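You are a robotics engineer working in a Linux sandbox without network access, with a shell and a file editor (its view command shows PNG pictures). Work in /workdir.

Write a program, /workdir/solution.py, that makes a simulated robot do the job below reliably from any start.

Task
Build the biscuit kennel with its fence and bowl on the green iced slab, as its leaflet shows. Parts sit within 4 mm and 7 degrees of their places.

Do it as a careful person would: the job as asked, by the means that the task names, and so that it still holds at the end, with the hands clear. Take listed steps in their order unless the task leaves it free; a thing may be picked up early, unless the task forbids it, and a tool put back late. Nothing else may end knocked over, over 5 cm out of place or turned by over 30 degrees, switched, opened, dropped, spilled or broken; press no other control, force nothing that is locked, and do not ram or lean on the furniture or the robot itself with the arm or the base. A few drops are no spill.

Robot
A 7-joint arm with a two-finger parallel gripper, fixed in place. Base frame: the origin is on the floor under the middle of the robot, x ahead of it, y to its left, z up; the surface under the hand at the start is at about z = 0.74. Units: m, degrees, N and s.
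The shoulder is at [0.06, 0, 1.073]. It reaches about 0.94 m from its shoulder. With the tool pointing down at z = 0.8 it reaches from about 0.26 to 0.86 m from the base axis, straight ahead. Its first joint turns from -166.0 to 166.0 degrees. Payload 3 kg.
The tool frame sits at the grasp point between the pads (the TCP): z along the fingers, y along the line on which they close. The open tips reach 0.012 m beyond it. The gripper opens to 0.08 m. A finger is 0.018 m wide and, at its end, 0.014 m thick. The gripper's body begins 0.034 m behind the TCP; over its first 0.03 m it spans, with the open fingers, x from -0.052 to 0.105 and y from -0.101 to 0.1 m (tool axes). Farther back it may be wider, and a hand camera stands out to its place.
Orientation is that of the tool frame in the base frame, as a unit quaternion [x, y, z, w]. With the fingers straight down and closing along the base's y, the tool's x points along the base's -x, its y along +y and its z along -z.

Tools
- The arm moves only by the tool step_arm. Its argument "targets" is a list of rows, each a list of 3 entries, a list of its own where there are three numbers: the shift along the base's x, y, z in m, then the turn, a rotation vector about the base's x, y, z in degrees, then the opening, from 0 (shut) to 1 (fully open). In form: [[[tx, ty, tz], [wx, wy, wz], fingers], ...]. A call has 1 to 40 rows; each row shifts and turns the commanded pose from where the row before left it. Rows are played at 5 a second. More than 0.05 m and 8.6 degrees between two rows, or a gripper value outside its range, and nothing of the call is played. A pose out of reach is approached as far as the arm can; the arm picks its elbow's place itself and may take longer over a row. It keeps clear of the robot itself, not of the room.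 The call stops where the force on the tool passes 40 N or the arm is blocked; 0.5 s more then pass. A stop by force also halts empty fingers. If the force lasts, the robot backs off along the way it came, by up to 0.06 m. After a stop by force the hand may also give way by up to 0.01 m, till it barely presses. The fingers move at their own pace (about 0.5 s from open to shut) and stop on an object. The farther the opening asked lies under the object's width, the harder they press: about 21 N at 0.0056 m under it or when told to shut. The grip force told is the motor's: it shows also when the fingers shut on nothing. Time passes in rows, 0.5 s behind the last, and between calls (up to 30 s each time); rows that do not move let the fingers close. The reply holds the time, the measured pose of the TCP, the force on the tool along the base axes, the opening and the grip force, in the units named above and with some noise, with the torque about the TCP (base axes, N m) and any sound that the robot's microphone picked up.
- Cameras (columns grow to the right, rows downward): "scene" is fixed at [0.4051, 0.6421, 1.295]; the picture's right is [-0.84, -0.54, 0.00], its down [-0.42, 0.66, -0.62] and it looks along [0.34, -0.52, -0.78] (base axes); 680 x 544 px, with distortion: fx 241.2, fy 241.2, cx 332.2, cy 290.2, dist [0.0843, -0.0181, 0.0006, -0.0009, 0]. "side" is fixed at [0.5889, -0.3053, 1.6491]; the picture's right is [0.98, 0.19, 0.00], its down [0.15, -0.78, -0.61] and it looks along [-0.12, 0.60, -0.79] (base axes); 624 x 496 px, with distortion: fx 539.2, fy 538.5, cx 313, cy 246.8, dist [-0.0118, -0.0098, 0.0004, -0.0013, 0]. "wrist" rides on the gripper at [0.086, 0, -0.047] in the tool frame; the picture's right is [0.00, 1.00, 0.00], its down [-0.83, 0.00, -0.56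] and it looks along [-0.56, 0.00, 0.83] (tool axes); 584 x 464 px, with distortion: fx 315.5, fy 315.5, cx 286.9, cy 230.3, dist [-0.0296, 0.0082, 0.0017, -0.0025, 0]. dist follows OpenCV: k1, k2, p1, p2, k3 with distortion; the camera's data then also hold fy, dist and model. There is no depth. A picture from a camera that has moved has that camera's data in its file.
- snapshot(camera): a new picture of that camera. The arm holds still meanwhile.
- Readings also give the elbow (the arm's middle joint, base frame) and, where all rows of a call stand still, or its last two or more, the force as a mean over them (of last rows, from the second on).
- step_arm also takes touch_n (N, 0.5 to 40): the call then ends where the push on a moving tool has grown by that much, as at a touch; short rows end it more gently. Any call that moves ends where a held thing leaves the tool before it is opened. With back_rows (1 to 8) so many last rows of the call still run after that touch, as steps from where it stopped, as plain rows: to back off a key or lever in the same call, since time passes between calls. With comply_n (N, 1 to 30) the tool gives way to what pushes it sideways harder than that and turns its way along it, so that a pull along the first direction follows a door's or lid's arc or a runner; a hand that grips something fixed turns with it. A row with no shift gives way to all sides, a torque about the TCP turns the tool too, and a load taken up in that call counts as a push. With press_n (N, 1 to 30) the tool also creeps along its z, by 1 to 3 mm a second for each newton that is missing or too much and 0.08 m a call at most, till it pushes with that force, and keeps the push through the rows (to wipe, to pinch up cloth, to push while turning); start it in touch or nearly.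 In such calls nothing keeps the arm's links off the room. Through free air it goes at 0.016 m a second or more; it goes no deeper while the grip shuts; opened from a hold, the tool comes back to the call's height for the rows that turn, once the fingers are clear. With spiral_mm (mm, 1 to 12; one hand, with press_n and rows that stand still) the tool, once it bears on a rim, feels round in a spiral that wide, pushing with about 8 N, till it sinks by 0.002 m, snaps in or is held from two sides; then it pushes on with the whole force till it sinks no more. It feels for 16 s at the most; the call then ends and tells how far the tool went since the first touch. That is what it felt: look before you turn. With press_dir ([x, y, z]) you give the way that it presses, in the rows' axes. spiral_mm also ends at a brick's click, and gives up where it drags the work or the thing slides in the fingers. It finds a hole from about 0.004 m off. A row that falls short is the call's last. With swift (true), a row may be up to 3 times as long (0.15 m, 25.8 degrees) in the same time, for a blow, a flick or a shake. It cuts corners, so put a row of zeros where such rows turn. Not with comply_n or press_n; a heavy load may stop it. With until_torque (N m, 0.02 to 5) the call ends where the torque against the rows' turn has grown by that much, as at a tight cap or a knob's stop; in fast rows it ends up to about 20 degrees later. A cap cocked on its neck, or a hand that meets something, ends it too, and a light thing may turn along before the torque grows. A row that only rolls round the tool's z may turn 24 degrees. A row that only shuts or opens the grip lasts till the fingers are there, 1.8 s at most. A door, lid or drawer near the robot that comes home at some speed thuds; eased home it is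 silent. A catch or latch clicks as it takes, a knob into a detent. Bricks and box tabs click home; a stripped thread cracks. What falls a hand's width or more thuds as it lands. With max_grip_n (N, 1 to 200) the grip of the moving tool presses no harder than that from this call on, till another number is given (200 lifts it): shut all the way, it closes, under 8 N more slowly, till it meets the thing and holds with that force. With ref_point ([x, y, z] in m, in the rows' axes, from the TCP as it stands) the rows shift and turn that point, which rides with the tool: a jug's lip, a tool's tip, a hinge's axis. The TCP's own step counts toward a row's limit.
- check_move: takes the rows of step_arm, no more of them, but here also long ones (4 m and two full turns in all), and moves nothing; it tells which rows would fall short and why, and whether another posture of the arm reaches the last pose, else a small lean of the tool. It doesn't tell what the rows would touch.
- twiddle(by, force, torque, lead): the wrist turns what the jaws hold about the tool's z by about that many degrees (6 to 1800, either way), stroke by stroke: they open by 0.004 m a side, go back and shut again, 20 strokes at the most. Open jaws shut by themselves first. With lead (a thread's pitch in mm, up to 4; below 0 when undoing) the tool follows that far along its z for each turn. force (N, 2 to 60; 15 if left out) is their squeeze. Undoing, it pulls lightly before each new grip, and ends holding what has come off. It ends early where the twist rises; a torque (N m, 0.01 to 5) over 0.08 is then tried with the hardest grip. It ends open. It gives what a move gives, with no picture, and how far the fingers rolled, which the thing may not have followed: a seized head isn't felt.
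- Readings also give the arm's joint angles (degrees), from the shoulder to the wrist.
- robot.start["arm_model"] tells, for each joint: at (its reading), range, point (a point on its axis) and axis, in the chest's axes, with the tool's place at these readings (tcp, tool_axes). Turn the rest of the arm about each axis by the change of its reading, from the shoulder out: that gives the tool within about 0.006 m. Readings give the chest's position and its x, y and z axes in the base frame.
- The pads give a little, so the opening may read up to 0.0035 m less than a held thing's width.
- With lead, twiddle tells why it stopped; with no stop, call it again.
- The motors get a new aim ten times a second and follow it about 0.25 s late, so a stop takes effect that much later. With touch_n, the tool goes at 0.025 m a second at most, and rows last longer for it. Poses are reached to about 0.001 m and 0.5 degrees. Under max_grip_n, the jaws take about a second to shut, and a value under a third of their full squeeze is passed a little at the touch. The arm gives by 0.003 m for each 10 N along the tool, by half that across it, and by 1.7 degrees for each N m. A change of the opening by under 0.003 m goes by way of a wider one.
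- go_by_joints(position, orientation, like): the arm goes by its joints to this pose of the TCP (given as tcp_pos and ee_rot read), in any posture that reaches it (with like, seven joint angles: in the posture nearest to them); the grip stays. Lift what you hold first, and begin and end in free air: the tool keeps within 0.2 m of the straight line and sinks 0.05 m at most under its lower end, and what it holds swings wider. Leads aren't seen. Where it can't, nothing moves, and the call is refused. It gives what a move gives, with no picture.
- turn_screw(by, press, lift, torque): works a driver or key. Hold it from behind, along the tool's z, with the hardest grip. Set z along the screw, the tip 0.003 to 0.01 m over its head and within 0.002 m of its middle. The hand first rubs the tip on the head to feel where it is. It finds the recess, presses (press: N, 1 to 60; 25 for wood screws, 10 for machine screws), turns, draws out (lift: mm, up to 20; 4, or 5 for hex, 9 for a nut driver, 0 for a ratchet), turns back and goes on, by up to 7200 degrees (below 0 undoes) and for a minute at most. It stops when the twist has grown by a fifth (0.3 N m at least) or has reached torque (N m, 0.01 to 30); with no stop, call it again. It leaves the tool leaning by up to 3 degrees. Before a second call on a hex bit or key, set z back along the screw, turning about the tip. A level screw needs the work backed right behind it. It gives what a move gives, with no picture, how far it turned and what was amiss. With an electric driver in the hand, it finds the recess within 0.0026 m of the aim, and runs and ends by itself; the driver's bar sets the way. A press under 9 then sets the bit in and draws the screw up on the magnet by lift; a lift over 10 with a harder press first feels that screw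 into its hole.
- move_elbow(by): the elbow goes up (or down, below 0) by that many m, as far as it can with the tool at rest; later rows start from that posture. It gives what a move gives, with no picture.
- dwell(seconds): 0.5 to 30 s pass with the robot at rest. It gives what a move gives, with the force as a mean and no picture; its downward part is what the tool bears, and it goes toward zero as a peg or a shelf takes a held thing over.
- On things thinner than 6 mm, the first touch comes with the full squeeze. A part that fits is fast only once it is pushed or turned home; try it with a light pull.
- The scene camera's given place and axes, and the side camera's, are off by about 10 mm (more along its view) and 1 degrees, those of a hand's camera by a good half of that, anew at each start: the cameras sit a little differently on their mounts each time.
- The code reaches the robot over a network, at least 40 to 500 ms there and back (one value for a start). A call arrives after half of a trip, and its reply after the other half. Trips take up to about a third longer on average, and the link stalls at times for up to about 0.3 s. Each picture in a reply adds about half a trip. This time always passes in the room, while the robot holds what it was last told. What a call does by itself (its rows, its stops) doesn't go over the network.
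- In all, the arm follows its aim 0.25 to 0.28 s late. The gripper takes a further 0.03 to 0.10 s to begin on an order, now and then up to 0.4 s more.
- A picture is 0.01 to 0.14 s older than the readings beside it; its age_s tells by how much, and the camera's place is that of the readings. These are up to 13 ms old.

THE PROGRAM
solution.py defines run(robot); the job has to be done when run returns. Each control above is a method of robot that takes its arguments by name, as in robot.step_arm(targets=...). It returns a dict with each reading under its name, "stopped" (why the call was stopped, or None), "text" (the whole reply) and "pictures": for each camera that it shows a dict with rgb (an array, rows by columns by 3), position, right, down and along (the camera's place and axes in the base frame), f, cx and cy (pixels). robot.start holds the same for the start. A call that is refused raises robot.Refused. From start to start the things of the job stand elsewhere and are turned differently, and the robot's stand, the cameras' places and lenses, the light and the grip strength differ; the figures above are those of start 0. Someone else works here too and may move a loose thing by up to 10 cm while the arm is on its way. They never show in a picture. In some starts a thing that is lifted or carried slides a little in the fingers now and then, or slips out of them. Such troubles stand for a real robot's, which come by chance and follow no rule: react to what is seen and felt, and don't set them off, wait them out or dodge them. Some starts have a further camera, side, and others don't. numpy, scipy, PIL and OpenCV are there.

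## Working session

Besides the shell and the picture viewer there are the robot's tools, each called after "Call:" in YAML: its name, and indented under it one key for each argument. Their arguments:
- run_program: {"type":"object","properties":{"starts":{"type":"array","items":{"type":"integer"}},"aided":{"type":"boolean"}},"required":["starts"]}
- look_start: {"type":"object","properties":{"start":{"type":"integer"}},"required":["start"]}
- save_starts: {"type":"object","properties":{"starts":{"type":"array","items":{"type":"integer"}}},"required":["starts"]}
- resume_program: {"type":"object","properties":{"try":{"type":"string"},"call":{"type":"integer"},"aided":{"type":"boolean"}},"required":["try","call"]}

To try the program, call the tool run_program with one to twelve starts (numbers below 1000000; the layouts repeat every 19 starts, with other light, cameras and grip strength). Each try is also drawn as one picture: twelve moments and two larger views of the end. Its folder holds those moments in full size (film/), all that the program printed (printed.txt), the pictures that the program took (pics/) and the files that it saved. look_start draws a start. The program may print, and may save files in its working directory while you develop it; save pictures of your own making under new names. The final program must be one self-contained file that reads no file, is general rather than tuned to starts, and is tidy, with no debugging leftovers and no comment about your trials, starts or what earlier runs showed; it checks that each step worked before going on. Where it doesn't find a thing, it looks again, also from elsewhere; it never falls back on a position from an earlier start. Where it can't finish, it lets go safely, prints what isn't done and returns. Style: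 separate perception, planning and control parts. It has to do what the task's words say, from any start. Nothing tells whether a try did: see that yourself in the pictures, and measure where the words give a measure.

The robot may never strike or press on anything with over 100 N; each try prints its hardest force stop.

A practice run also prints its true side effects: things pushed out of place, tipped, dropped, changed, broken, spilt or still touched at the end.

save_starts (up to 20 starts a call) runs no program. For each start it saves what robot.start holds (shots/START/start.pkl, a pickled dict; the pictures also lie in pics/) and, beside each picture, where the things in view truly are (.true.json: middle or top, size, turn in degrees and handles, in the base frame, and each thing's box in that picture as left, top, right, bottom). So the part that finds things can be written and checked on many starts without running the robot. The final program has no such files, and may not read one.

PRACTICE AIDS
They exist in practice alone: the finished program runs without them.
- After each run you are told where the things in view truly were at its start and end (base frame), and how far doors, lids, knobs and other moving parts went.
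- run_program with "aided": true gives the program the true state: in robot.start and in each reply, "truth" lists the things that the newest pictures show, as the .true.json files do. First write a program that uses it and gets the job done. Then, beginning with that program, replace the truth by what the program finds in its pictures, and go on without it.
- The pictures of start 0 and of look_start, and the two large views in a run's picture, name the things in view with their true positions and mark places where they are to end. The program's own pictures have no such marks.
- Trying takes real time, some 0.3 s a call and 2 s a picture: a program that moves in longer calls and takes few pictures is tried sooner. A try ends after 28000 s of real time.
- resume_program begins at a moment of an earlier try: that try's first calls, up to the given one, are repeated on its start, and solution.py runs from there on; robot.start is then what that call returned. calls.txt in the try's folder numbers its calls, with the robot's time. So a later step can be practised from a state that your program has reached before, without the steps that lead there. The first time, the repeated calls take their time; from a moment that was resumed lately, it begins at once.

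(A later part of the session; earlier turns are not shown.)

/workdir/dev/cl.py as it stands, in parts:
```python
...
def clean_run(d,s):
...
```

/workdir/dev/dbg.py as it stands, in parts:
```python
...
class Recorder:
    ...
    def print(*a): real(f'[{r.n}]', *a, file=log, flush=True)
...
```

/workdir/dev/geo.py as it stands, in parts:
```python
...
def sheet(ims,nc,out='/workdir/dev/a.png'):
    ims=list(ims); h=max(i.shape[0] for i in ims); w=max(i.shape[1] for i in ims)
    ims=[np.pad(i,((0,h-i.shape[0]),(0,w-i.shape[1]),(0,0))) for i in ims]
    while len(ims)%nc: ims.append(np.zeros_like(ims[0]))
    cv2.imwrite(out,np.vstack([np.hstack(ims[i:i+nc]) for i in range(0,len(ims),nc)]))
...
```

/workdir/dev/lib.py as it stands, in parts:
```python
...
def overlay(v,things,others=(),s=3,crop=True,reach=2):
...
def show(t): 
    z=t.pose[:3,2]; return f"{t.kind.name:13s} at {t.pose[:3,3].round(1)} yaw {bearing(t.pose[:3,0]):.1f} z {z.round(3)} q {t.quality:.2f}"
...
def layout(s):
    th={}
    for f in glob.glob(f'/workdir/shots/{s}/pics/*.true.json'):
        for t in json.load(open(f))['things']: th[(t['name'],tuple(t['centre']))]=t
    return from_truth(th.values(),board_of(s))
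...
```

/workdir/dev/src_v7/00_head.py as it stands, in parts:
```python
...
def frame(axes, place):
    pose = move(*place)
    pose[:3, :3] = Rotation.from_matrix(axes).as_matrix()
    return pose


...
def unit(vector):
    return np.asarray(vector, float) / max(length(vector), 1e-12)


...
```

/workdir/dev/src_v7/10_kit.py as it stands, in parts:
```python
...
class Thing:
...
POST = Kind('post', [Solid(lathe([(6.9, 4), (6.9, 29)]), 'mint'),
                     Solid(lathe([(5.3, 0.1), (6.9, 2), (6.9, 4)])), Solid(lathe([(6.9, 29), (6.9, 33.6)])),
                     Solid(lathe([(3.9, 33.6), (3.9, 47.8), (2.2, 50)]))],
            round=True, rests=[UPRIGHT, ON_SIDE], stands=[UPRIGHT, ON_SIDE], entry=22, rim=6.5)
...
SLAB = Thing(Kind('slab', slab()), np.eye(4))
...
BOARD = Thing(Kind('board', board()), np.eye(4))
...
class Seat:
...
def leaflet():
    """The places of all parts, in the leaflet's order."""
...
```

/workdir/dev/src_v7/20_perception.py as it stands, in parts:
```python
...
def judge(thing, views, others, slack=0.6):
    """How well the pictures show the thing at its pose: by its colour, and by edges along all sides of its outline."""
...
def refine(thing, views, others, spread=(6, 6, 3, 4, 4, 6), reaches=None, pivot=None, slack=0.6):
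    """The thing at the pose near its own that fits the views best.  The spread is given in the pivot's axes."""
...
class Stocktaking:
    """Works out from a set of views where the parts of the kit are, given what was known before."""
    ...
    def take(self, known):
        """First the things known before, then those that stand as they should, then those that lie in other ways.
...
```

View /workdir/runs/025_start243/film.png

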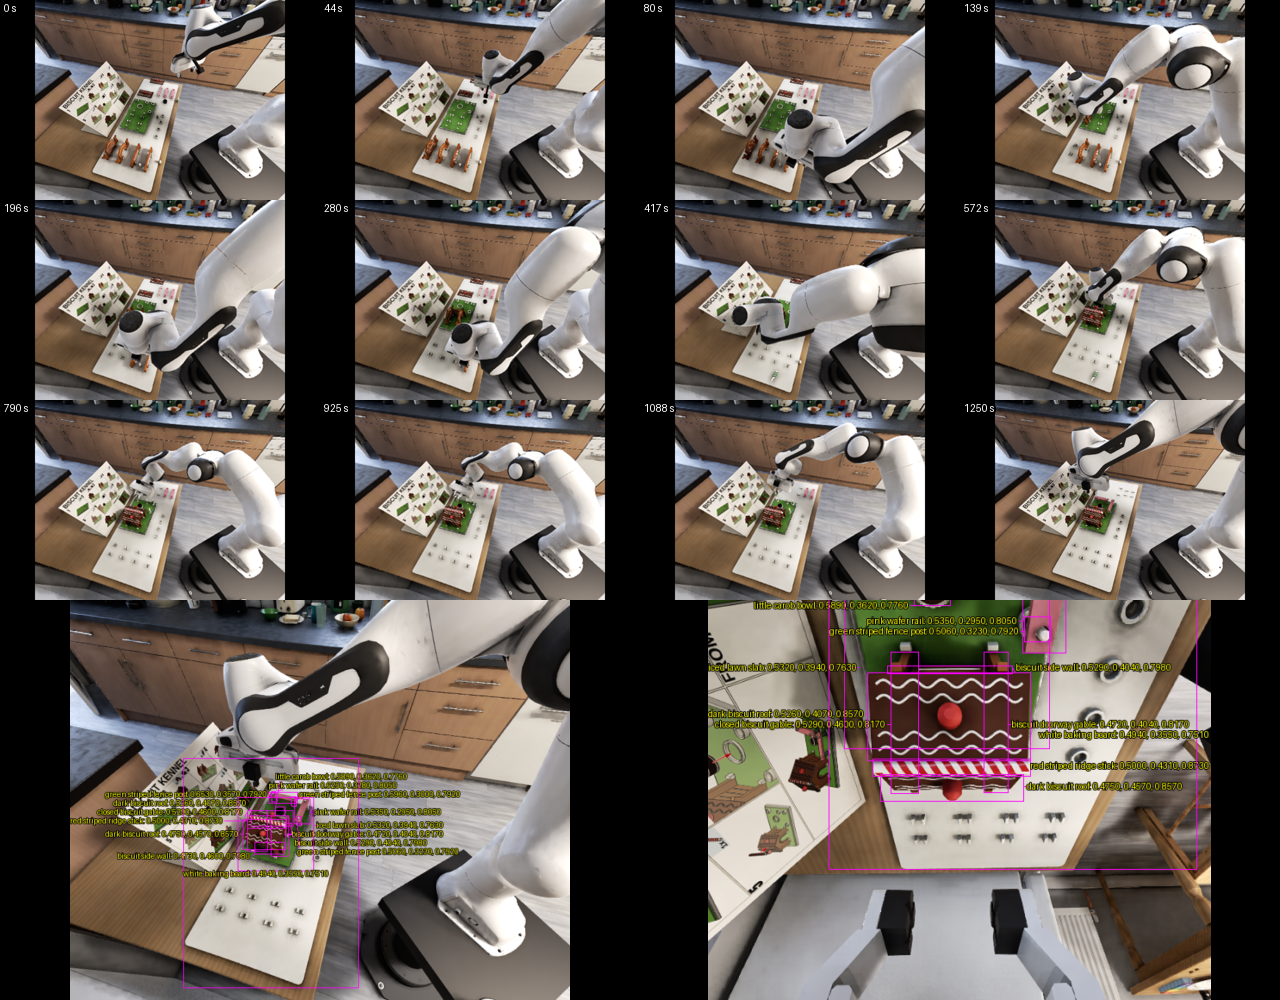

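```bash
cd /workdir; cmp solution.py dev/clean_025.py && cmp solution.py runs/025_start243/solution.py && echo same; for s in 236 238 240 241 243 245; do echo "== $s"; cat runs/025_start$s/printed.txt; done; head -5 runs/025_start243/calls.txt | cut -c1-300; ls runs/025_start243/pics | head; cat dev/pics.py
```

```text
same
== 236
Setback: stopped in row 3: the held thing left the tool; the commanded pose is now the measured one.
The kennel, its bowl and its fence are built.
== 238
Setback: the fingers have not closed on the roof.
The kennel, its bowl and its fence are built.
== 240
Setback: the post does not sit in the fingers.
Setback: something is in the way.
The kennel, its bowl and its fence are built.
== 241
Setback: stopped in row 8: the held thing left the tool; the commanded pose is now the measured one.
The kennel, its bowl and its fence are built.
== 243
Setback: stopped in row 15: the held thing left the tool; the commanded pose is now the measured one.
Setback: the post does not go in.
The kennel, its bowl and its fence are built.
== 245
Setback: the bowl does not sit as it should.
The kennel, its bowl and its fence are built.
1 3.4 s step_arm
2 3.7 s snapshot
3 7.4 s step_arm
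4 7.7 s snapshot
5 11.8 s step_arm
000_scene.json
000_scene.png
000_side.json
000_side.png
000_wrist.json
000_wrist.png
002_wrist.json
002_wrist.png
005_wrist.json
005_wrist.png
import sys,cv2,numpy as np,glob
d=sys.argv[1]; ims=[]
snaps=[int(l.split()[0]) for l in open(f'/workdir/runs/{d}/calls.txt') if 'snapshot' in l]
files=sorted(glob.glob(f'/workdir/runs/{d}/pics/*_wrist.png'),key=lambda f:int(f.split('/')[-1].split('_')[0]))[1:]; print(len(snaps),len(files)); F=dict(zip(snaps,files))
for n in sys.argv[3:]:
    im=cv2.imread(F[int(n)])
    if sys.argv[2]=='c': im=cv2.resize(im[170:464,140:440],None,fx=1.3,fy=1.3,interpolation=cv2.INTER_CUBIC)
    elif sys.argv[2]=='m': im=cv2.resize(im[60:464,170:410],None,fx=1.6,fy=1.6,interpolation=cv2.INTER_CUBIC)
    else: im=cv2.resize(im,None,fx=.67,fy=.67,interpolation=cv2.INTER_AREA)
    cv2.putText(im,n,(5,20),0,.7,(0,255,255),2); ims.append(im)
while len(ims)%4: ims.append(ims[0]*0)
cv2.imwrite('/workdir/dev/a.png',np.vstack([np.hstack(ims[i:i+4]) for i in range(0,len(ims),4)]))
```

```bash
cd /workdir/runs; python - <<'E'
for s in (243,240,245,238):
    L=[l.split() for l in open(f'025_start{s}/calls.txt')]
    print(s, ' '.join((f'{l[0]}@{float(l[1]):.0f}' if 'snapshot' in l[3] else '.' if l[3]=='step_arm' else l[3]) for l in L[50:]).replace('. ','.'))
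    print()
E
```

```text
243 .52@89 .54@110 .56@115 ......63@131 ......70@143 .72@148 .74@152 .76@157 .......84@174 ........93@186 .95@192 .97@196 .99@201 ......106@219 ......113@238 .........123@260 .125@266 .127@271 .129@276 ...........141@296 .143@301 .145@305 .move_elbow 148@310 .150@332 .152@338 .........162@356 ......169@377 .171@382 .move_elbow 174@388 .176@393 .......184@412 ........193@427 .195@432 ..198@441 .200@446 .......208@464 .....214@476 .216@481 .move_elbow 219@489 .221@494 .....227@510 ........236@523 .238@528 .240@535 .242@540 .........252@559 ........261@576 .263@581 .265@587 .267@592 .........277@609 .......285@624 .287@629 .289@635 .291@640 ........300@658 .....306@670 .308@675 .310@682 .312@686 .......320@708 ........329@724 .331@729 ..334@737 .336@742 ........345@770 ..348@775 ......355@788 ........364@803 ......371@815 ......378@828 ......385@841 ....390@847 .......398@860 ..........409@879 ......416@892 ........425@906 ......432@919 ....437@925 .....443@937 ......450@967 .452@971 .454@975 .456@979 ..459@1017 .461@1022 .......469@1043 .....475@1055 .477@1060 .479@1066 .481@1071 .......489@1090 .......497@1105 .499@1110 ..502@1121 .504@1126 ........513@1143 .....519@1154 .521@1159 .523@1165 .525@1170 ..........536@1193 ........545@1207 .547@1212 ..550@1216 .552@1220 .554@1224 .556@1228 .558@1231 .560@1235 .562@1240 .564@1244 .

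240 51@83 .53@86 .55@88 .57@111 .59@116 .......67@132 .....73@142 .75@146 .77@150 .79@155 .........89@173 ......96@183 .98@188 .move_elbow 101@193 .103@198 .......111@216 ......118@235 .120@240 .move_elbow 123@247 .125@251 ......132@266 .........142@288 .144@294 .146@299 .148@304 ......155@321 ......162@335 .164@340 ..167@347 .169@352 ........178@370 .....184@382 .186@387 .188@391 .190@396 .......198@412 .....204@422 .206@427 .208@434 .210@438 ......217@454 ......224@464 .226@469 .move_elbow 229@476 .231@480 ........240@495 ......247@507 .249@512 .251@518 .253@523 ..........move_elbow 265@548 .267@552 .269@556 .move_elbow 272@561 .274@568 .276@573 .......284@590 ......291@602 .293@607 .295@612 .297@617 ........306@642 .....312@652 .314@656 .316@660 .318@664 .320@675 .322@680 .....328@693 .......336@706 .338@711 .340@716 .342@720 ..........353@742 .....359@754 .361@759 ..364@762 .366@766 .368@770 .370@774 .372@777 .374@781 .376@784 .move_elbow 379@790 .

245 .52@81 .54@100 .56@104 .......64@124 .....70@133 .72@138 .74@147 .76@152 .......84@167 .....90@177 .92@181 .move_elbow 95@186 .97@191 .......105@208 .......113@230 .115@234 .117@239 .119@244 ......126@258 .........136@280 .138@285 .140@289 .142@294 ........151@313 .....157@323 .159@328 ..162@342 .164@347 .......172@364 .......180@376 .182@380 .184@388 .186@392 .....192@407 .......200@421 .202@426 .204@435 .206@440 ........215@457 .......223@468 .225@473 .227@478 .229@483 ......236@500 ........245@515 .247@521 ...251@527 .253@530 .255@534 .move_elbow 258@539 .260@557 .262@562 ..265@575 .267@579 ..........278@606 ..........289@622 .291@626 .293@633 .295@638 .........305@655 ..........316@672 .318@676 ..321@684 .323@688 ......330@710 .......338@722 .340@727 ..343@735 .345@740 .........355@766 ......362@777 .364@782 ..367@795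 .369@800 ........378@816 .......386@828 .388@832 .390@838 .392@842 .......400@861 ......407@873 .409@878 ..412@881 .414@885 .416@889 .418@893 ..421@896 .423@900 .425@904 .427@907 .

238 .52@126 .54@132 ......61@150 .....67@162 .69@168 .71@173 .73@179 .........83@200 ........92@216 .94@222 .96@227 .98@233 .......106@254 .......114@278 .116@284 .118@290 .120@296 .......128@314 .........138@340 .140@346 .142@351 .144@357 ..........155@381 .157@386 .159@391 .161@395 .163@405 .165@411 .........175@434 ........184@452 .186@458 ..189@468 .191@474 ........200@495 ........209@513 .211@518 .213@523 .215@529 ......222@548 ......229@561 .231@567 .233@576 .235@582 .......243@601 .....249@614 .251@619 .move_elbow 254@627 .256@633 .......264@651 ......271@666 .273@672 .275@678 .277@684 .........287@704 ..........298@726 .300@732 .302@738 .304@743 .......312@764 ........321@781 .323@786 .move_elbow 326@795 .328@801 ........337@829 ........346@848 .348@853 .move_elbow 351@863 .353@869 ........362@889 ......369@905 .371@910 .373@917 .375@923 ..........386@948 ......393@963 .395@969 ..move_elbow 399@976 .401@981 .403@985 .405@990 ..408@995 .410@1000 .412@1004 .move_elbow 415@1011 .
```

```bash
cd /workdir/dev; python pics.py 025_start243 f 334 336 345 348 355 364 385 409 443 450 452 454 459 461 469 475
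```

```text
135 135
```

View /workdir/dev/a.png

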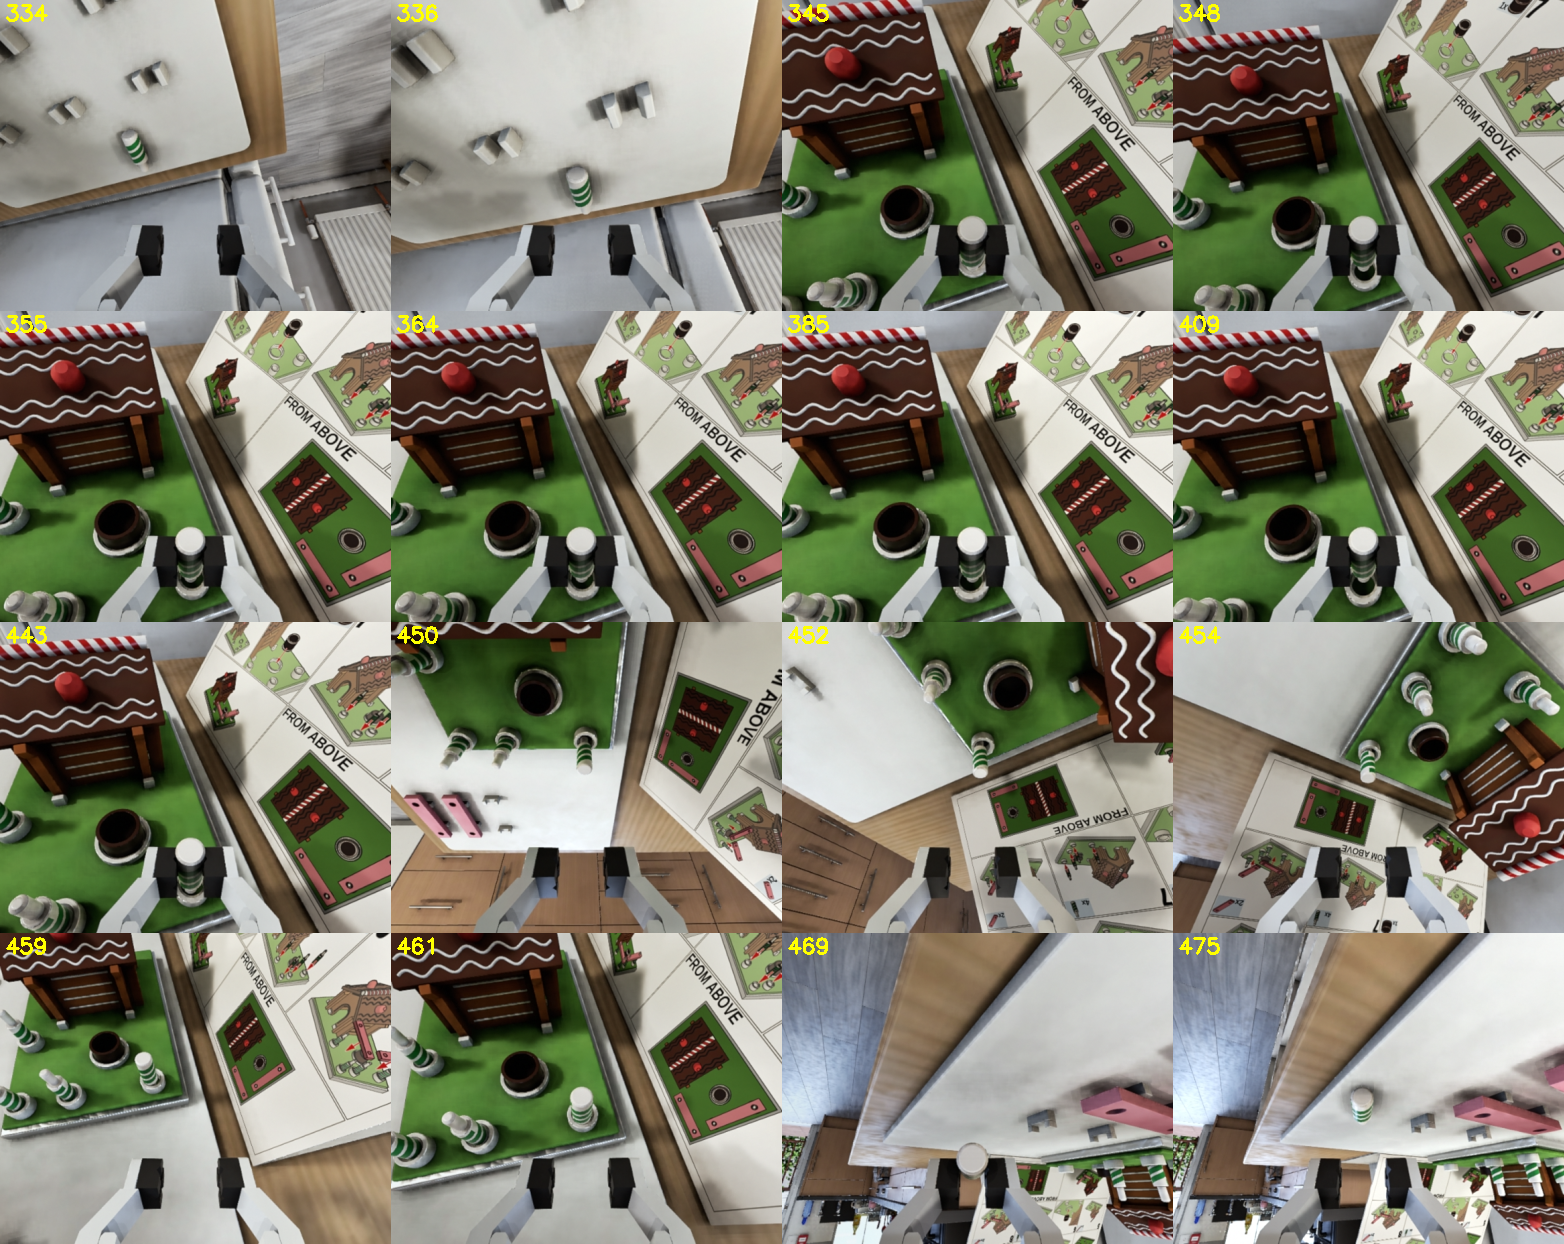

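```bash
cd /workdir/dev; python pics.py 025_start240 f 251 253 265 267 269 272 274 276 284 291 306 312 314 316 320 322; cp a.png b.png; python pics.py 025_start245 f 227 229 236 245 247 251 253 255 258 260 262 265 267 278 289 291; cat cl.py; sed -n 1,60p lib.py
```

```text
105 105
113 113
from lib import *
def clean_run(d,s):
    snaps=[int(l.split()[0]) for l in open(f'/workdir/runs/{d}/calls.txt') if 'snapshot' in l]
    files=sorted(glob.glob(f'/workdir/runs/{d}/pics/*_wrist.png'),key=lambda f:int(f.split('/')[-1].split('_')[0]))[1:]; F=dict(zip(snaps,files))
    def pic(n):
        p=json.load(open(F[n][:-3]+'json')); p['rgb']=cv2.imread(F[n])[:,:,::-1].copy(); return p
    eye=eye_for(board_of(s),s); f=f'/workdir/dev/cal_{d}.pkl'
    if os.path.exists(f): eye.arm.reach.board,eye.mount_error,eye.white=pickle.load(open(f,'rb'))
    else:
        vs=[eye.locate(View(pic(n),80)) for n in snaps[1:24]]; eye.balance(vs[:6]); vs=[eye.locate(View(pic(n),80,eye.white)) for n in snaps[1:24]]
        print(eye.calibrate(vs[:6]),eye.calibrate([eye.locate(v) for v in vs])); pickle.dump((eye.arm.reach.board,eye.mount_error,eye.white),open(f,'wb'))
    return eye,lambda n,op: eye.locate(View(pic(n),op,eye.white))
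import glob,pickle,time,sys
for f in sorted(glob.glob('/workdir/dev/src/[0-9]*.py')): exec(compile(open(f).read(),f,'exec'))
np.set_printoptions(suppress=True,precision=2,linewidth=200)
MG=frame(np.array([[0,-.8269,-.5624],[1,0,0],[0,-.5624,.8269]]),(85.8,0,-47.6))
def old(f,opening=80,white=(1.03,1,.95)):
    he=np.load('/workdir/dev/he0.npy'); F=move(529.2,319.7,749.1)@turn(z=-45)
    d=pickle.load(open(f,'rb')); v=View(d['pictures']['wrist'],d.get('opening',opening/1000)*1000,white)
    v.camera=inverse(F)@v.given@twist(he); v.tool=inverse(F)@v.given@inverse(MG); return v
def V0(n): return old(f'/workdir/runs/002_start0/{n}.pkl' if n[0]=='v' else f'/workdir/runs/003_start0/{n}.pkl' if n[0]=='w' else f'/workdir/runs/007_start0/{n}.pkl')
def bgr(v,s=1): return cv2.resize((v.rgb[:,:,::-1].clip(0,1)*255).astype(np.uint8),None,fx=s,fy=s,interpolation=cv2.INTER_CUBIC)
def sheet(ims,nc,out='/workdir/dev/a.png'):
    ims=list(ims); h=max(i.shape[0] for i in ims); w=max(i.shape[1] for i in ims)
    ims=[np.pad(i,((0,h-i.shape[0]),(0,w-i.shape[1]),(0,0))) for i in ims]
    while len(ims)%nc: ims.append(np.zeros_like(ims[0]))
    cv2.imwrite(out,np.vstack([np.hstack(ims[i:i+nc]) for i in range(0,len(ims),nc)]))
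PAL=dict(white=(110,110,110),lawn=(0,120,0),cocoa=(120,40,40),biscuit=(0,140,255),carob=(255,0,0),pink=(255,150,255),red=(0,0,255),mint=(255,255,0))
def classes(v):
    im=np.zeros(v.rgb.shape,np.uint8)
    for c,col in PAL.items(): im[v.shade(c,v.camera[2,3]*1.15 if v.camera is not None else 300)>127]=col
    im[(v.shade('cocoa')>127)&(v.shade('biscuit')>127)&(v.shade('carob')<128)]=(0,70,130)
    return im
def overlay(v,things,others=(),s=3,crop=True,reach=2):
    im=bgr(v,s); P=[]
    for t in things:
        pose=inverse(v.camera)@t.pose; e=find_edges(v,t,pose,reach,[o for o in others if o is not t]); m=misfit(v,e,pose); p=v.project(apply(pose,e.points)); P.append(p)
        for q,w,r in zip(p,e.weights,m):
            cv2.circle(im,tuple(np.round(((q+.5)*s-.5)*16).astype(int)),int(16*max(1,s/2.5)),(0,255,255) if w>.1 and abs(r)<1.2 else (255,0,255) if w>.1 else (255,80,0),-1,cv2.LINE_AA,4)
    P=np.vstack(P) if P else np.zeros((0,2))
    if crop and len(P):
        a=np.maximum(P.min(0)-15,0).astype(int)*s; b=(P.max(0)+15).astype(int)*s; im=im[a[1]:b[1],a[0]:b[0]]
    return im[::-1,::-1]
def show(t): 
    z=t.pose[:3,2]; return f"{t.kind.name:13s} at {t.pose[:3,3].round(1)} yaw {bearing(t.pose[:3,0]):.1f} z {z.round(3)} q {t.quality:.2f}"
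import json
ORG={}
def board_of(s):
    s%=19
    if s not in ORG:
        for c in ('scene','wrist'):
            g=[t for t in json.load(open(f'/workdir/shots/{s}/pics/000_{c}.true.json'))['things'] if t['name'].startswith('closed')]
            if g: break
        o=np.array(g[0]['centre'][:2])*1000-turn(z=-45)[:2,:2]@[-270,115]; o0=np.array([529.2,319.7]); o=o0+np.round((o-o0)/35.355)*35.355
        ORG[s]=move(o[0],o[1],749.1)@turn(z=-45)
    return ORG[s]
NAMES={'closed':CLOSED_GABLE,'doorway':DOORWAY_GABLE,'wall':WALL,'roof':ROOF,'stick':STICK,'bowl':BOWL,'post':POST,'rail':RAIL}
def from_truth(truth,F):
    out=[]
    for t in truth:
        k=[v for n,v in NAMES.items() if n in t['name']]
        if not k: continue
        k=k[0]; p=apply(inverse(F),np.array(t['centre'])*1000); y=t['yaw']+45
        R=turn(z=y-90)@ON_SIDE if k is STICK else turn(z=y)
        th=Thing(k,move(*p)@R@move(*-k.middle)); th.tilt=t['tilt']; out.append(th)
    return out
def layout(s):
    th={}
    for f in glob.glob(f'/workdir/shots/{s}/pics/*.true.json'):
        for t in json.load(open(f))['things']: th[(t['name'],tuple(t['centre']))]=t
    return from_truth(th.values(),board_of(s))
def start_of(s): return pickle.load(open(f'/workdir/shots/{s}/start.pkl','rb'))
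```

View /workdir/dev/b.png

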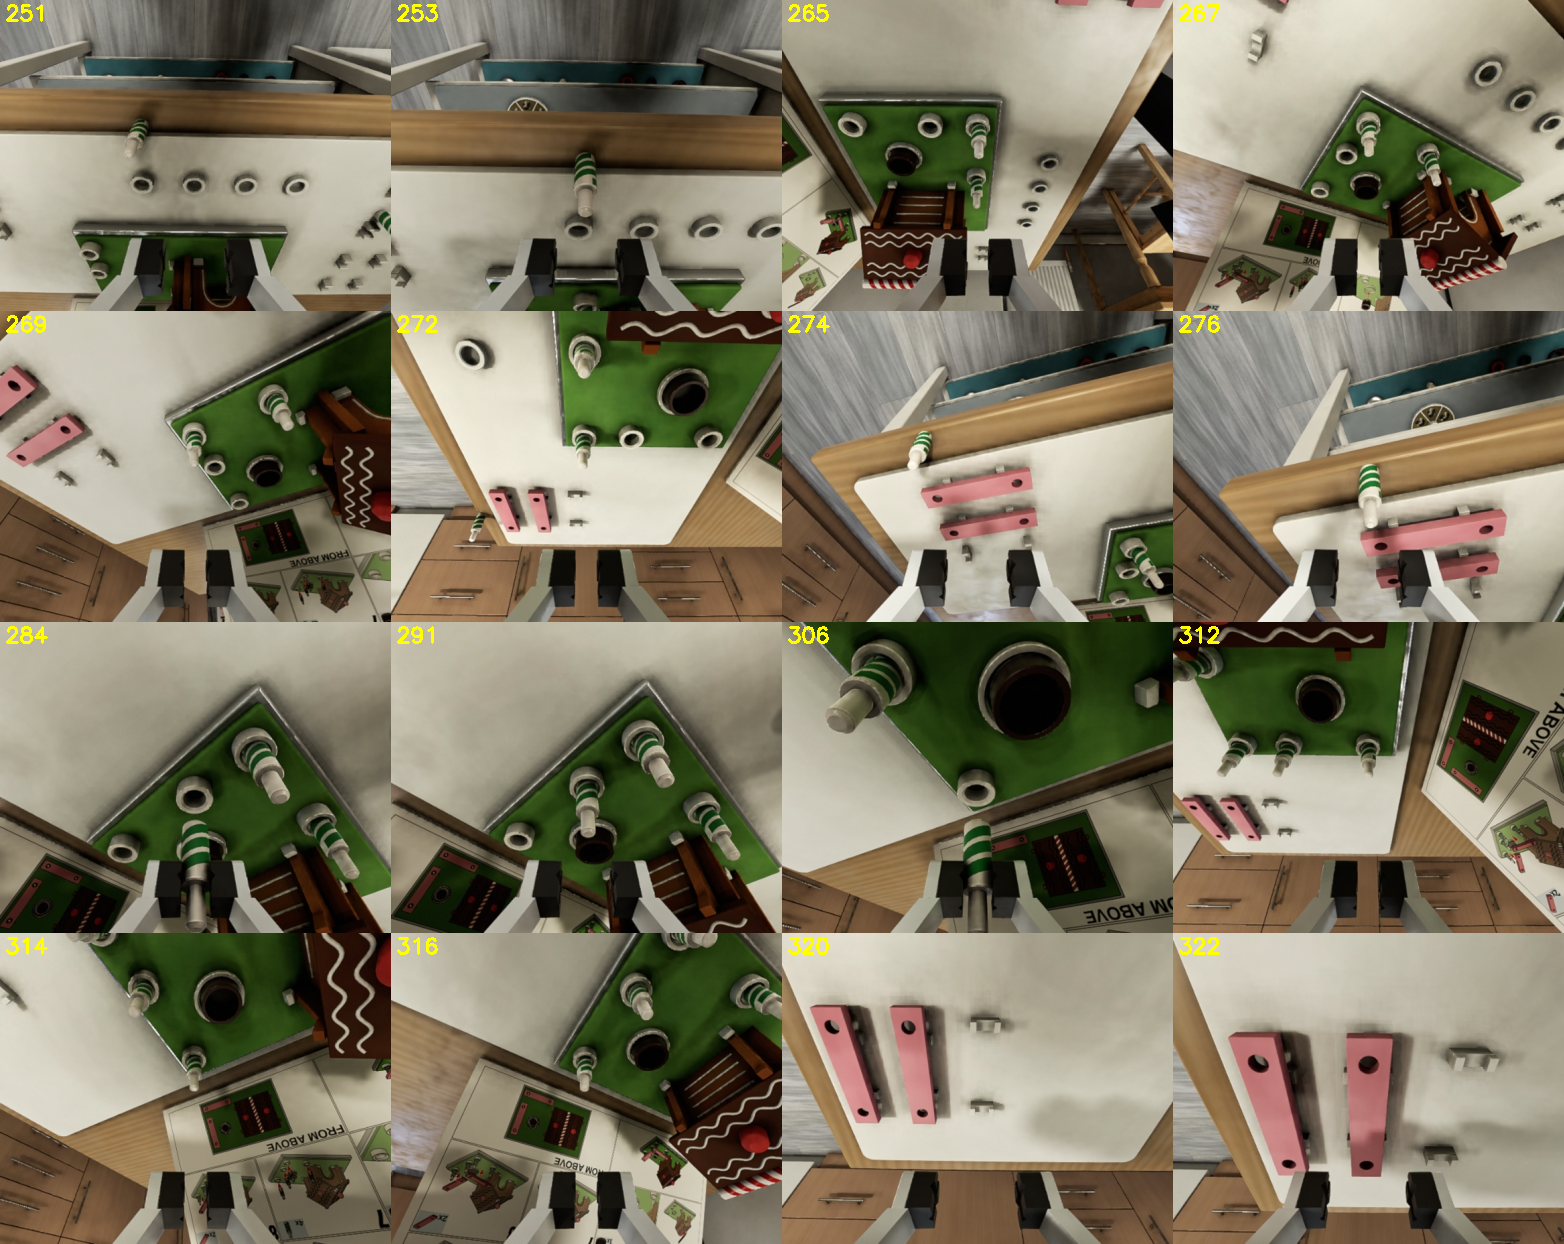

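View /workdir/dev/a.png

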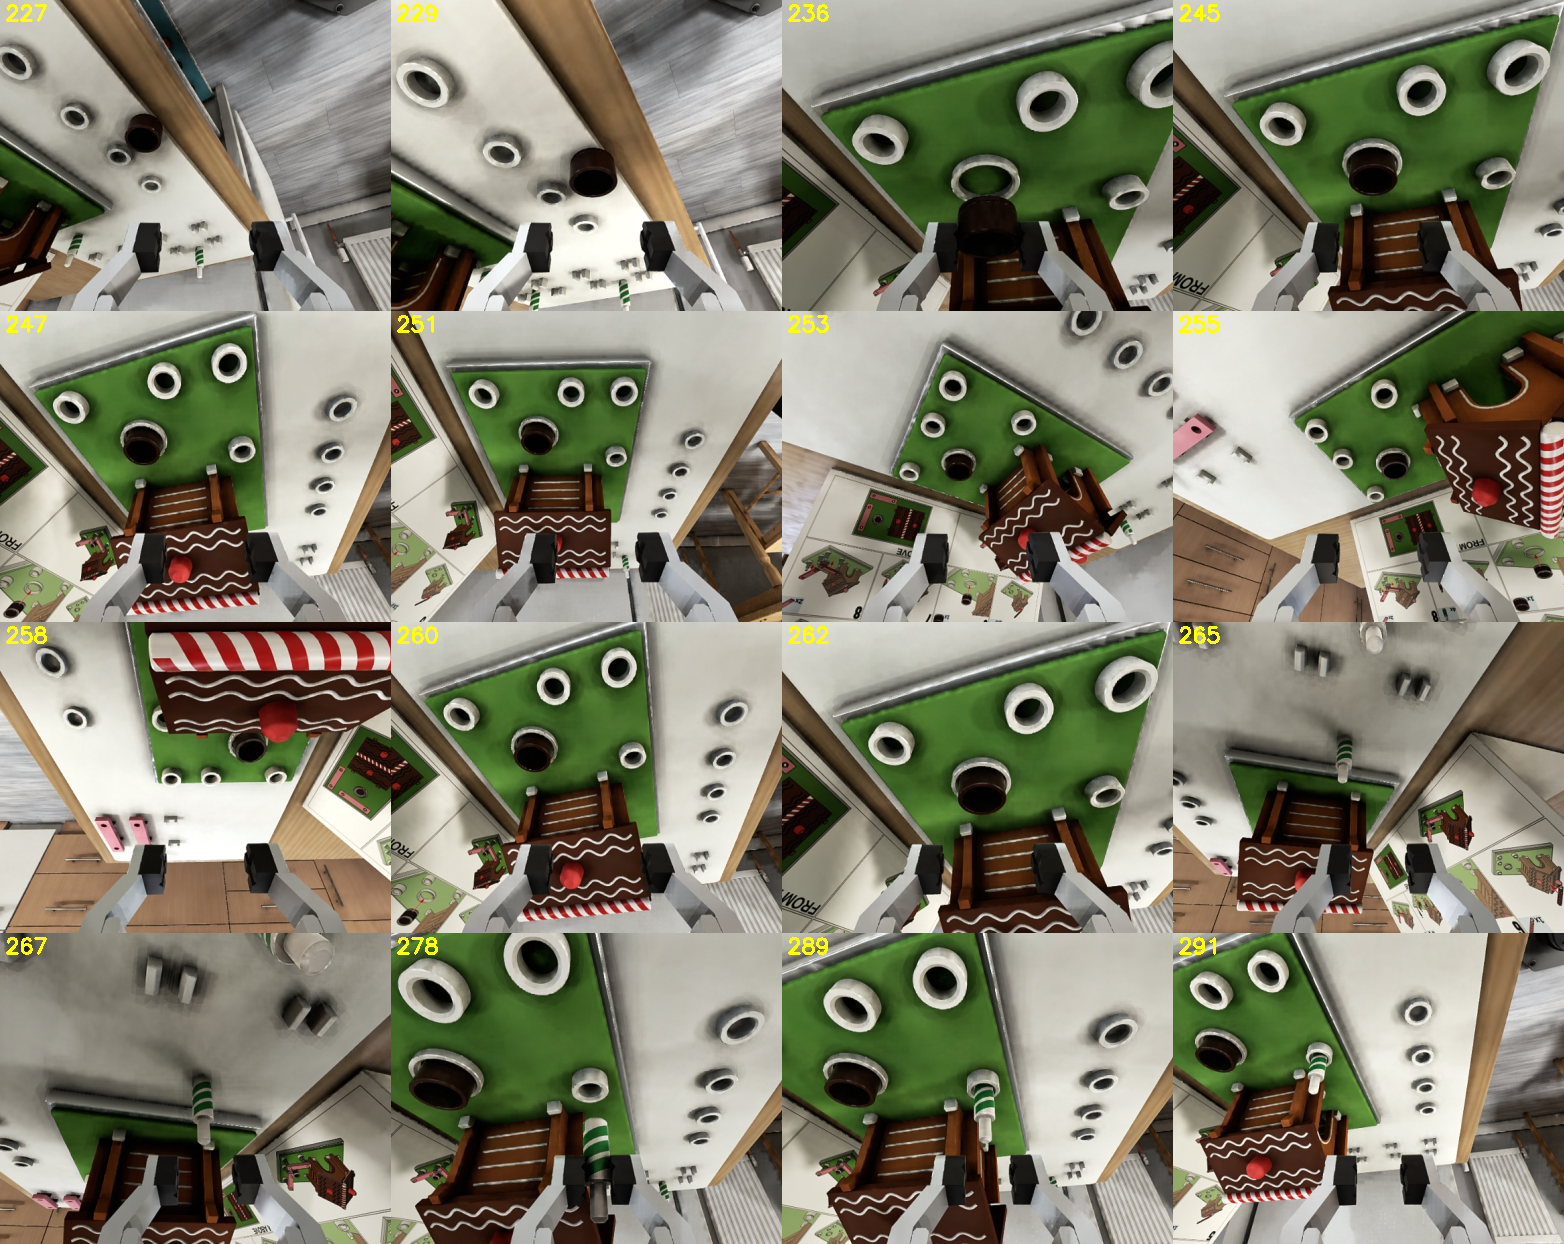

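```bash
cd /workdir/dev; cat > t81.py <<'E'
from cl import *
eye,V=clean_run('025_start243',243)
snaps=[int(l.split()[0]) for l in open('/workdir/runs/025_start243/calls.txt') if 'snapshot' in l]
vs=[V(n,80) for n in snaps[1:24]]
th=Stocktaking(vs,leaflet()).take([])
for t in th:
    if t.kind is POST: print(show(t))
print([show(t) for t in layout(243) if t.kind is POST])
vs=[V(334,46),V(336,46)]
st=Stocktaking(vs,[Seat('p',POST,np.eye(4))])
import lib; lib.DEBUG=2
f=st.take([]); print([show(t) for t in f])
pickle.dump([t.pose for t in f],open('p243.pkl','wb'))
E
python t81.py; python pics.py 025_start243 f 95 97 99 106 113 123 125 127 129 141 143 145 148 150 152 162
```

```text
1.0836362363065801 0.9959995252268695
post          at [ 208.4 -189.3   -8.4] yaw 0.4 z [-0. -0.  1.] q 1.17
post          at [ 15.7 -76.7   0.7] yaw -0.4 z [-0. -0.  1.] q 0.93
post          at [-262.5 -173.5   -8.1] yaw 0.1 z [0. 0. 1.] q 1.09
post          at [-306.9  -75.2    0.1] yaw -0.4 z [ 0. -0.  1.] q 0.88
[]
    0.4 post          at [-355.6  -62.6   -0.3] yaw -0.3 z [-0. -0.  1.] q 0.16 True
    0.25 post          at [-334.4  -79.9    7.4] yaw -0.1 z [0. 0. 1.] q 0.04 False
    0.18 post          at [-365.   -59.1   -1. ] yaw -0.0 z [ 0. -0.  1.] q 0.07 True
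    0.65 post          at [-343.4  -70.6   18.3] yaw -34.7 z [-0.7   0.49 -0.52] q 0.36 False
    0.64 post          at [-366.1  -54.6    1.5] yaw -38.9 z [ 0.62 -0.5   0.6 ] q 0.45 True
    0.63 post          at [-339.3  -70.2   13.9] yaw -24.7 z [-0.87  0.4  -0.29] q 0.62 True
    0.61 post          at [-346.5  -69.9   23.7] yaw -66.0 z [-0.53  0.39 -0.76] q 0.46 False
    0.61 post          at [-371.1  -56.     2.7] yaw -21.7 z [ 0.9  -0.36  0.25] q 0.83 True
    0.61 post          at [-368.8  -53.3   -2.4] yaw -30.9 z [ 0.63 -0.38  0.68] q 0.26 False
    0.6 post          at [-342.4  -74.5   19.9] yaw -41.3 z [-0.66  0.58 -0.47] q 0.34 False
    0.52 post          at [-344.   -68.5    8.7] yaw 159.0 z [-0.89  0.47  0.  ] q 0.27 True
    0.52 post          at [-370.1  -48.7    8.5] yaw 134.5 z [ 0.7  -0.71 -0.  ] q 0.18 True
    0.46 post          at [-362.   -60.2    8. ] yaw -19.2 z [ 0.94 -0.33  0.12] q 0.44 True
['post          at [-371.1  -56.     2.7] yaw -21.7 z [ 0.9  -0.36  0.25] q 0.83']
135 135
```

View /workdir/dev/a.png

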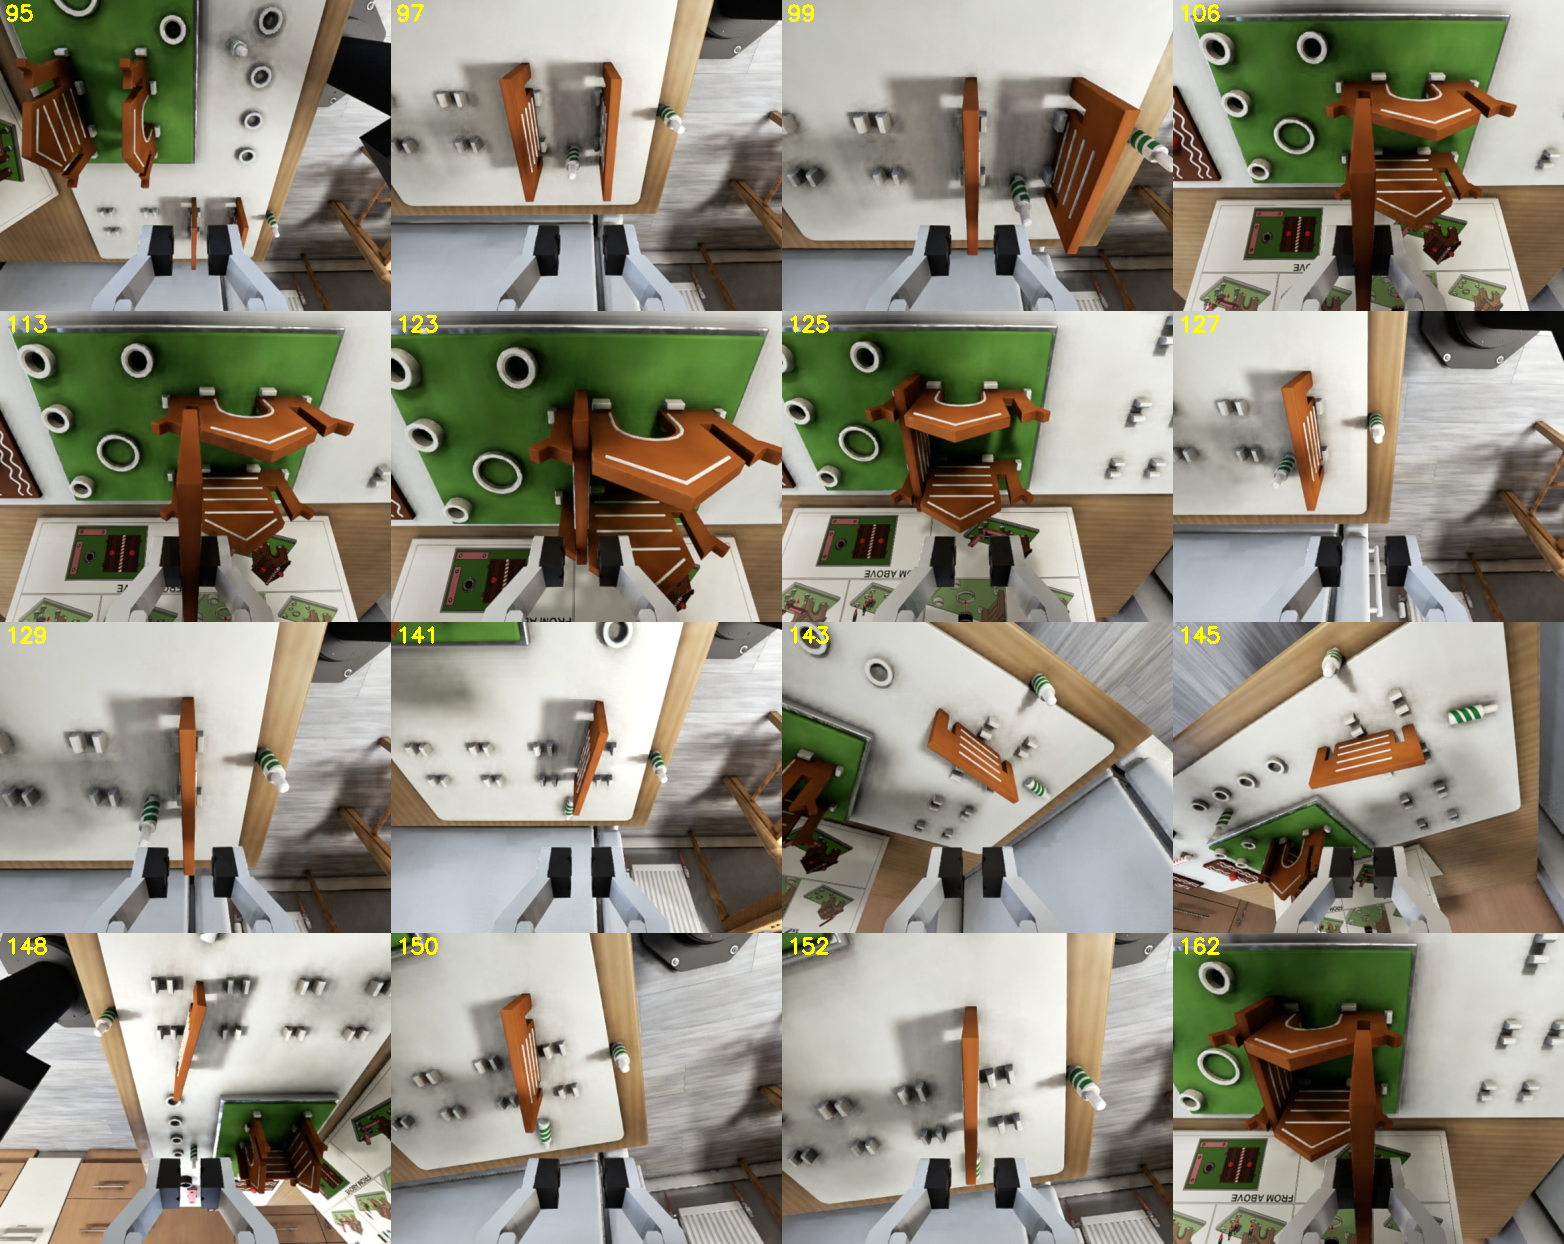

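```bash
cd /workdir/dev; cat > t82.py <<'E'
from cl import *
eye,V=clean_run('025_start243',243)
O=[BOARD,SLAB]
far=[V(n,30) for n in (143,145)]; near=[V(334,46),V(336,46)]
a=unit((-.91,.41,0))
def lying(mid,a):
    c=unit(np.cross((0,0,1),a)); return frame(np.c_[np.cross(c,a),c,a],np.array(mid)-16.5*a)
mid=(-354.5,-62.5,6.9)
ims=[]
for name,vs in (('far',far),('near',near),('all',far+near)):
    for s in (1,-1):
        for spread in ((4,4,.01,.01,.01,6),(4,4,2,3,3,4)):
            t=refine(Thing(POST,lying(mid,s*a)),vs,O,spread)
            print(name,s,show(t),[round(judge(t,[v],O),2) for v in far+near])
        if name=='all': ims+=[overlay(v,[t],O,s=4) for v in far+near]
sheet(ims,4)
E
python t82.py; cat src/30_planning.py | sed -n 1,20p; grep -n "def \|^class " src/30_planning.py
```

```text
far 1 post          at [-339.3  -66.5    6.9] yaw -14.1 z [-0.96  0.27 -0.  ] q 0.50 [0.66, 0.4, 0.59, 0.4]
far 1 post          at [-339.8  -69.6    6.8] yaw -15.1 z [-0.92  0.39 -0.  ] q 0.26 [0.27, 0.25, 0.38, 0.27]
far -1 post          at [-367.9  -58.2    6.9] yaw -18.8 z [ 0.95 -0.3   0.  ] q 0.61 [0.59, 0.61, 0.76, 0.29]
far -1 post          at [-367.2  -55.8    5.8] yaw -19.4 z [ 0.92 -0.39  0.02] q 0.48 [0.42, 0.5, 0.32, 0.21]
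near 1 post          at [-338.8  -68.7    6.9] yaw -26.7 z [-0.93  0.36 -0.  ] q 0.42 [0.45, 0.27, 0.36, 0.46]
near 1 post          at [-337.6  -69.1    6.6] yaw -22.3 z [-0.93  0.37 -0.02] q 0.53 [0.31, 0.49, 0.5, 0.52]
near -1 post          at [-368.   -57.7    6.9] yaw -23.8 z [ 0.94 -0.34  0.  ] q 0.48 [0.44, 0.54, 0.55, 0.4]
near -1 post          at [-368.9  -56.6    5.9] yaw -22.3 z [ 0.93 -0.37  0.01] q 0.43 [0.44, 0.41, 0.45, 0.38]
all 1 post          at [-340.2  -66.1    6.9] yaw -14.2 z [-0.96  0.26 -0.  ] q 0.50 [0.62, 0.38, 0.46, 0.56]
all 1 post          at [-341.5  -67.6    8.2] yaw -20.7 z [-0.94  0.35 -0.02] q 0.34 [0.49, 0.21, 0.5, 0.24]
all -1 post          at [-368.4  -58.6    6.9] yaw 164.1 z [ 0.97 -0.25 -0.  ] q 0.71 [0.62, 0.57, 0.9, 0.63]
all -1 post          at [-367.4  -57.4    6.5] yaw -22.9 z [ 0.93 -0.36  0.02] q 0.53 [0.54, 0.72, 0.38, 0.42]


# ======================================================================================================================
# Planning
# ======================================================================================================================

CAMERA = np.array([86.0, 0.0, -47.0])       # in the tool frame
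# The hand as boxes in the tool frame that reach back to the arm: x from, x to, half width, front end.
HAND = np.array([(-23, 23, 92, -34), (-23, 23, 100, -39), (-33, 33, 102, -60), (-52, 0, 18, -45), (0, 100, 20, -52),
                 (0, 109, 20, -61), (-55, 55, 55, -95), (-80, 80, 80, -150)], float)
HAND_CORNERS = np.vstack([box(back, front, -wide, wide, end + 3, end + 3)[::2] for back, front, wide, end in HAND])
# A finger in the same way: half width along x, thickness, front end.
FINGERS = np.array([(9, 14, 12), (10, 21, -7), (11, 28, -15)], float)
# The room: the leaflet leans back behind the board, and a tall cupboard stands past the end with the racks.
ROOM = np.vstack([apply(move(y=186) @ turn(x=-30), lattice((-215, 0, 0), (220, 0, 310), 8)),
                  lattice((-437, -260, 0), (-437, 330, 450), 10)])
LEANS = 0, 8, -8, 16, -16, 24, -24, 32, -32, 39, -39, 45
WIDE_PLAY, TIGHT_PLAY = 14, 6               # how much wider than a part the fingers open to take it
LEAVING_PLAY = 9                            # and to let it go
CARRY_HEIGHT = 62.0                         # things are carried no lower, so that they clear a post wherever it stands
23:def pointing(place, heading, lean=0.0):
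28:def split_turn(tool):
35:class Reach:
38:    def __init__(self, start):
50:    def shoulder(self):
53:    def posture(self, tool):
68:    def strain(self, tool):
75:    def drawn_in(self, tool, spare=8):
84:def fixtures():
91:def within(points, low, high):
97:def nearest(*outside):
102:def finger_gap(points, opening, stroke=0.0):
108:def hand_gap(points):
113:def over_ground(tools, opening):
120:def crowding(at_fingers, at_hand):
127:class Obstacles:
130:    def __init__(self, things, lowest=-np.inf):
136:    def near(self, pose, low, high):
143:    def gaps(self, tool, opening, stroke=0.0):
150:    def gap(self, thing):
157:class Hold:
164:    def opening(self, extra=0.0):
168:    def leaving(self):
172:def usual_holds(kind):
196:def knob_height(lean):
200:def tip_holds(lying, sites, width, depths, leans):
212:def fallen_holds(kind):
239:def holds(kind):
250:def equals(kind, pose, cost=0.0, leaning=False):
260:def holds_on_floor(kind, *turns):
270:def toppled(thing):
276:def spare_parts(seat, seats, things):
282:class Transfer:
295:class Drag:
303:def slides(thing, obstacles):
319:def top_touches(thing):
332:class Planner:
333:    def __init__(self, reach):
341:    def next_transfer(self, seat, seats, things):
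346:        def urgent(thing):
357:    def proposals(self, seat, parts, movable, built):
361:        def to_seat(part, others):
365:        def aside(thing):
368:        def blockers(part):
372:        def making_room_for(way):
397:    def set_aside(self, thing, others):
402:    def drag(self, thing, others):
407:        def trouble(tool):
410:        def difficulty(drag, ways):
413:        def from_kennel(pose):
432:    def place_for(self, held, hold, places, others):
436:    def wiggle(self, thing, tool, opening, others):
445:    def parking(self, thing, stand, others):
450:        def standing(spot, heading, turned):
454:        def headings(turned, span):
457:        def onward(parked):
486:    def misgiving(self, tool):
492:    def cheapest(self, kind, poses, hold, obstacles, opening, heights):
512:    def taking(self, thing, hold, obstacles):
514:        def opening(tool):
524:    def putting(self, kind, places, hold, obstacles):
527:    def can_take(self, thing, others):
531:    def transfer(self, thing, places, others, seat=None, ways=None):
547:    def viewpoint(self, target, heading, lean, height, obstacles):
559:    def lookouts(self, tool, opening, obstacles):
568:    def line(self, start, end, step=30.0):
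581:    def crossing(self, start, end, step):
590:    def route(self, start, end, obstacles, opening, held=None, step=30.0):
595:        def clear(tool):
```

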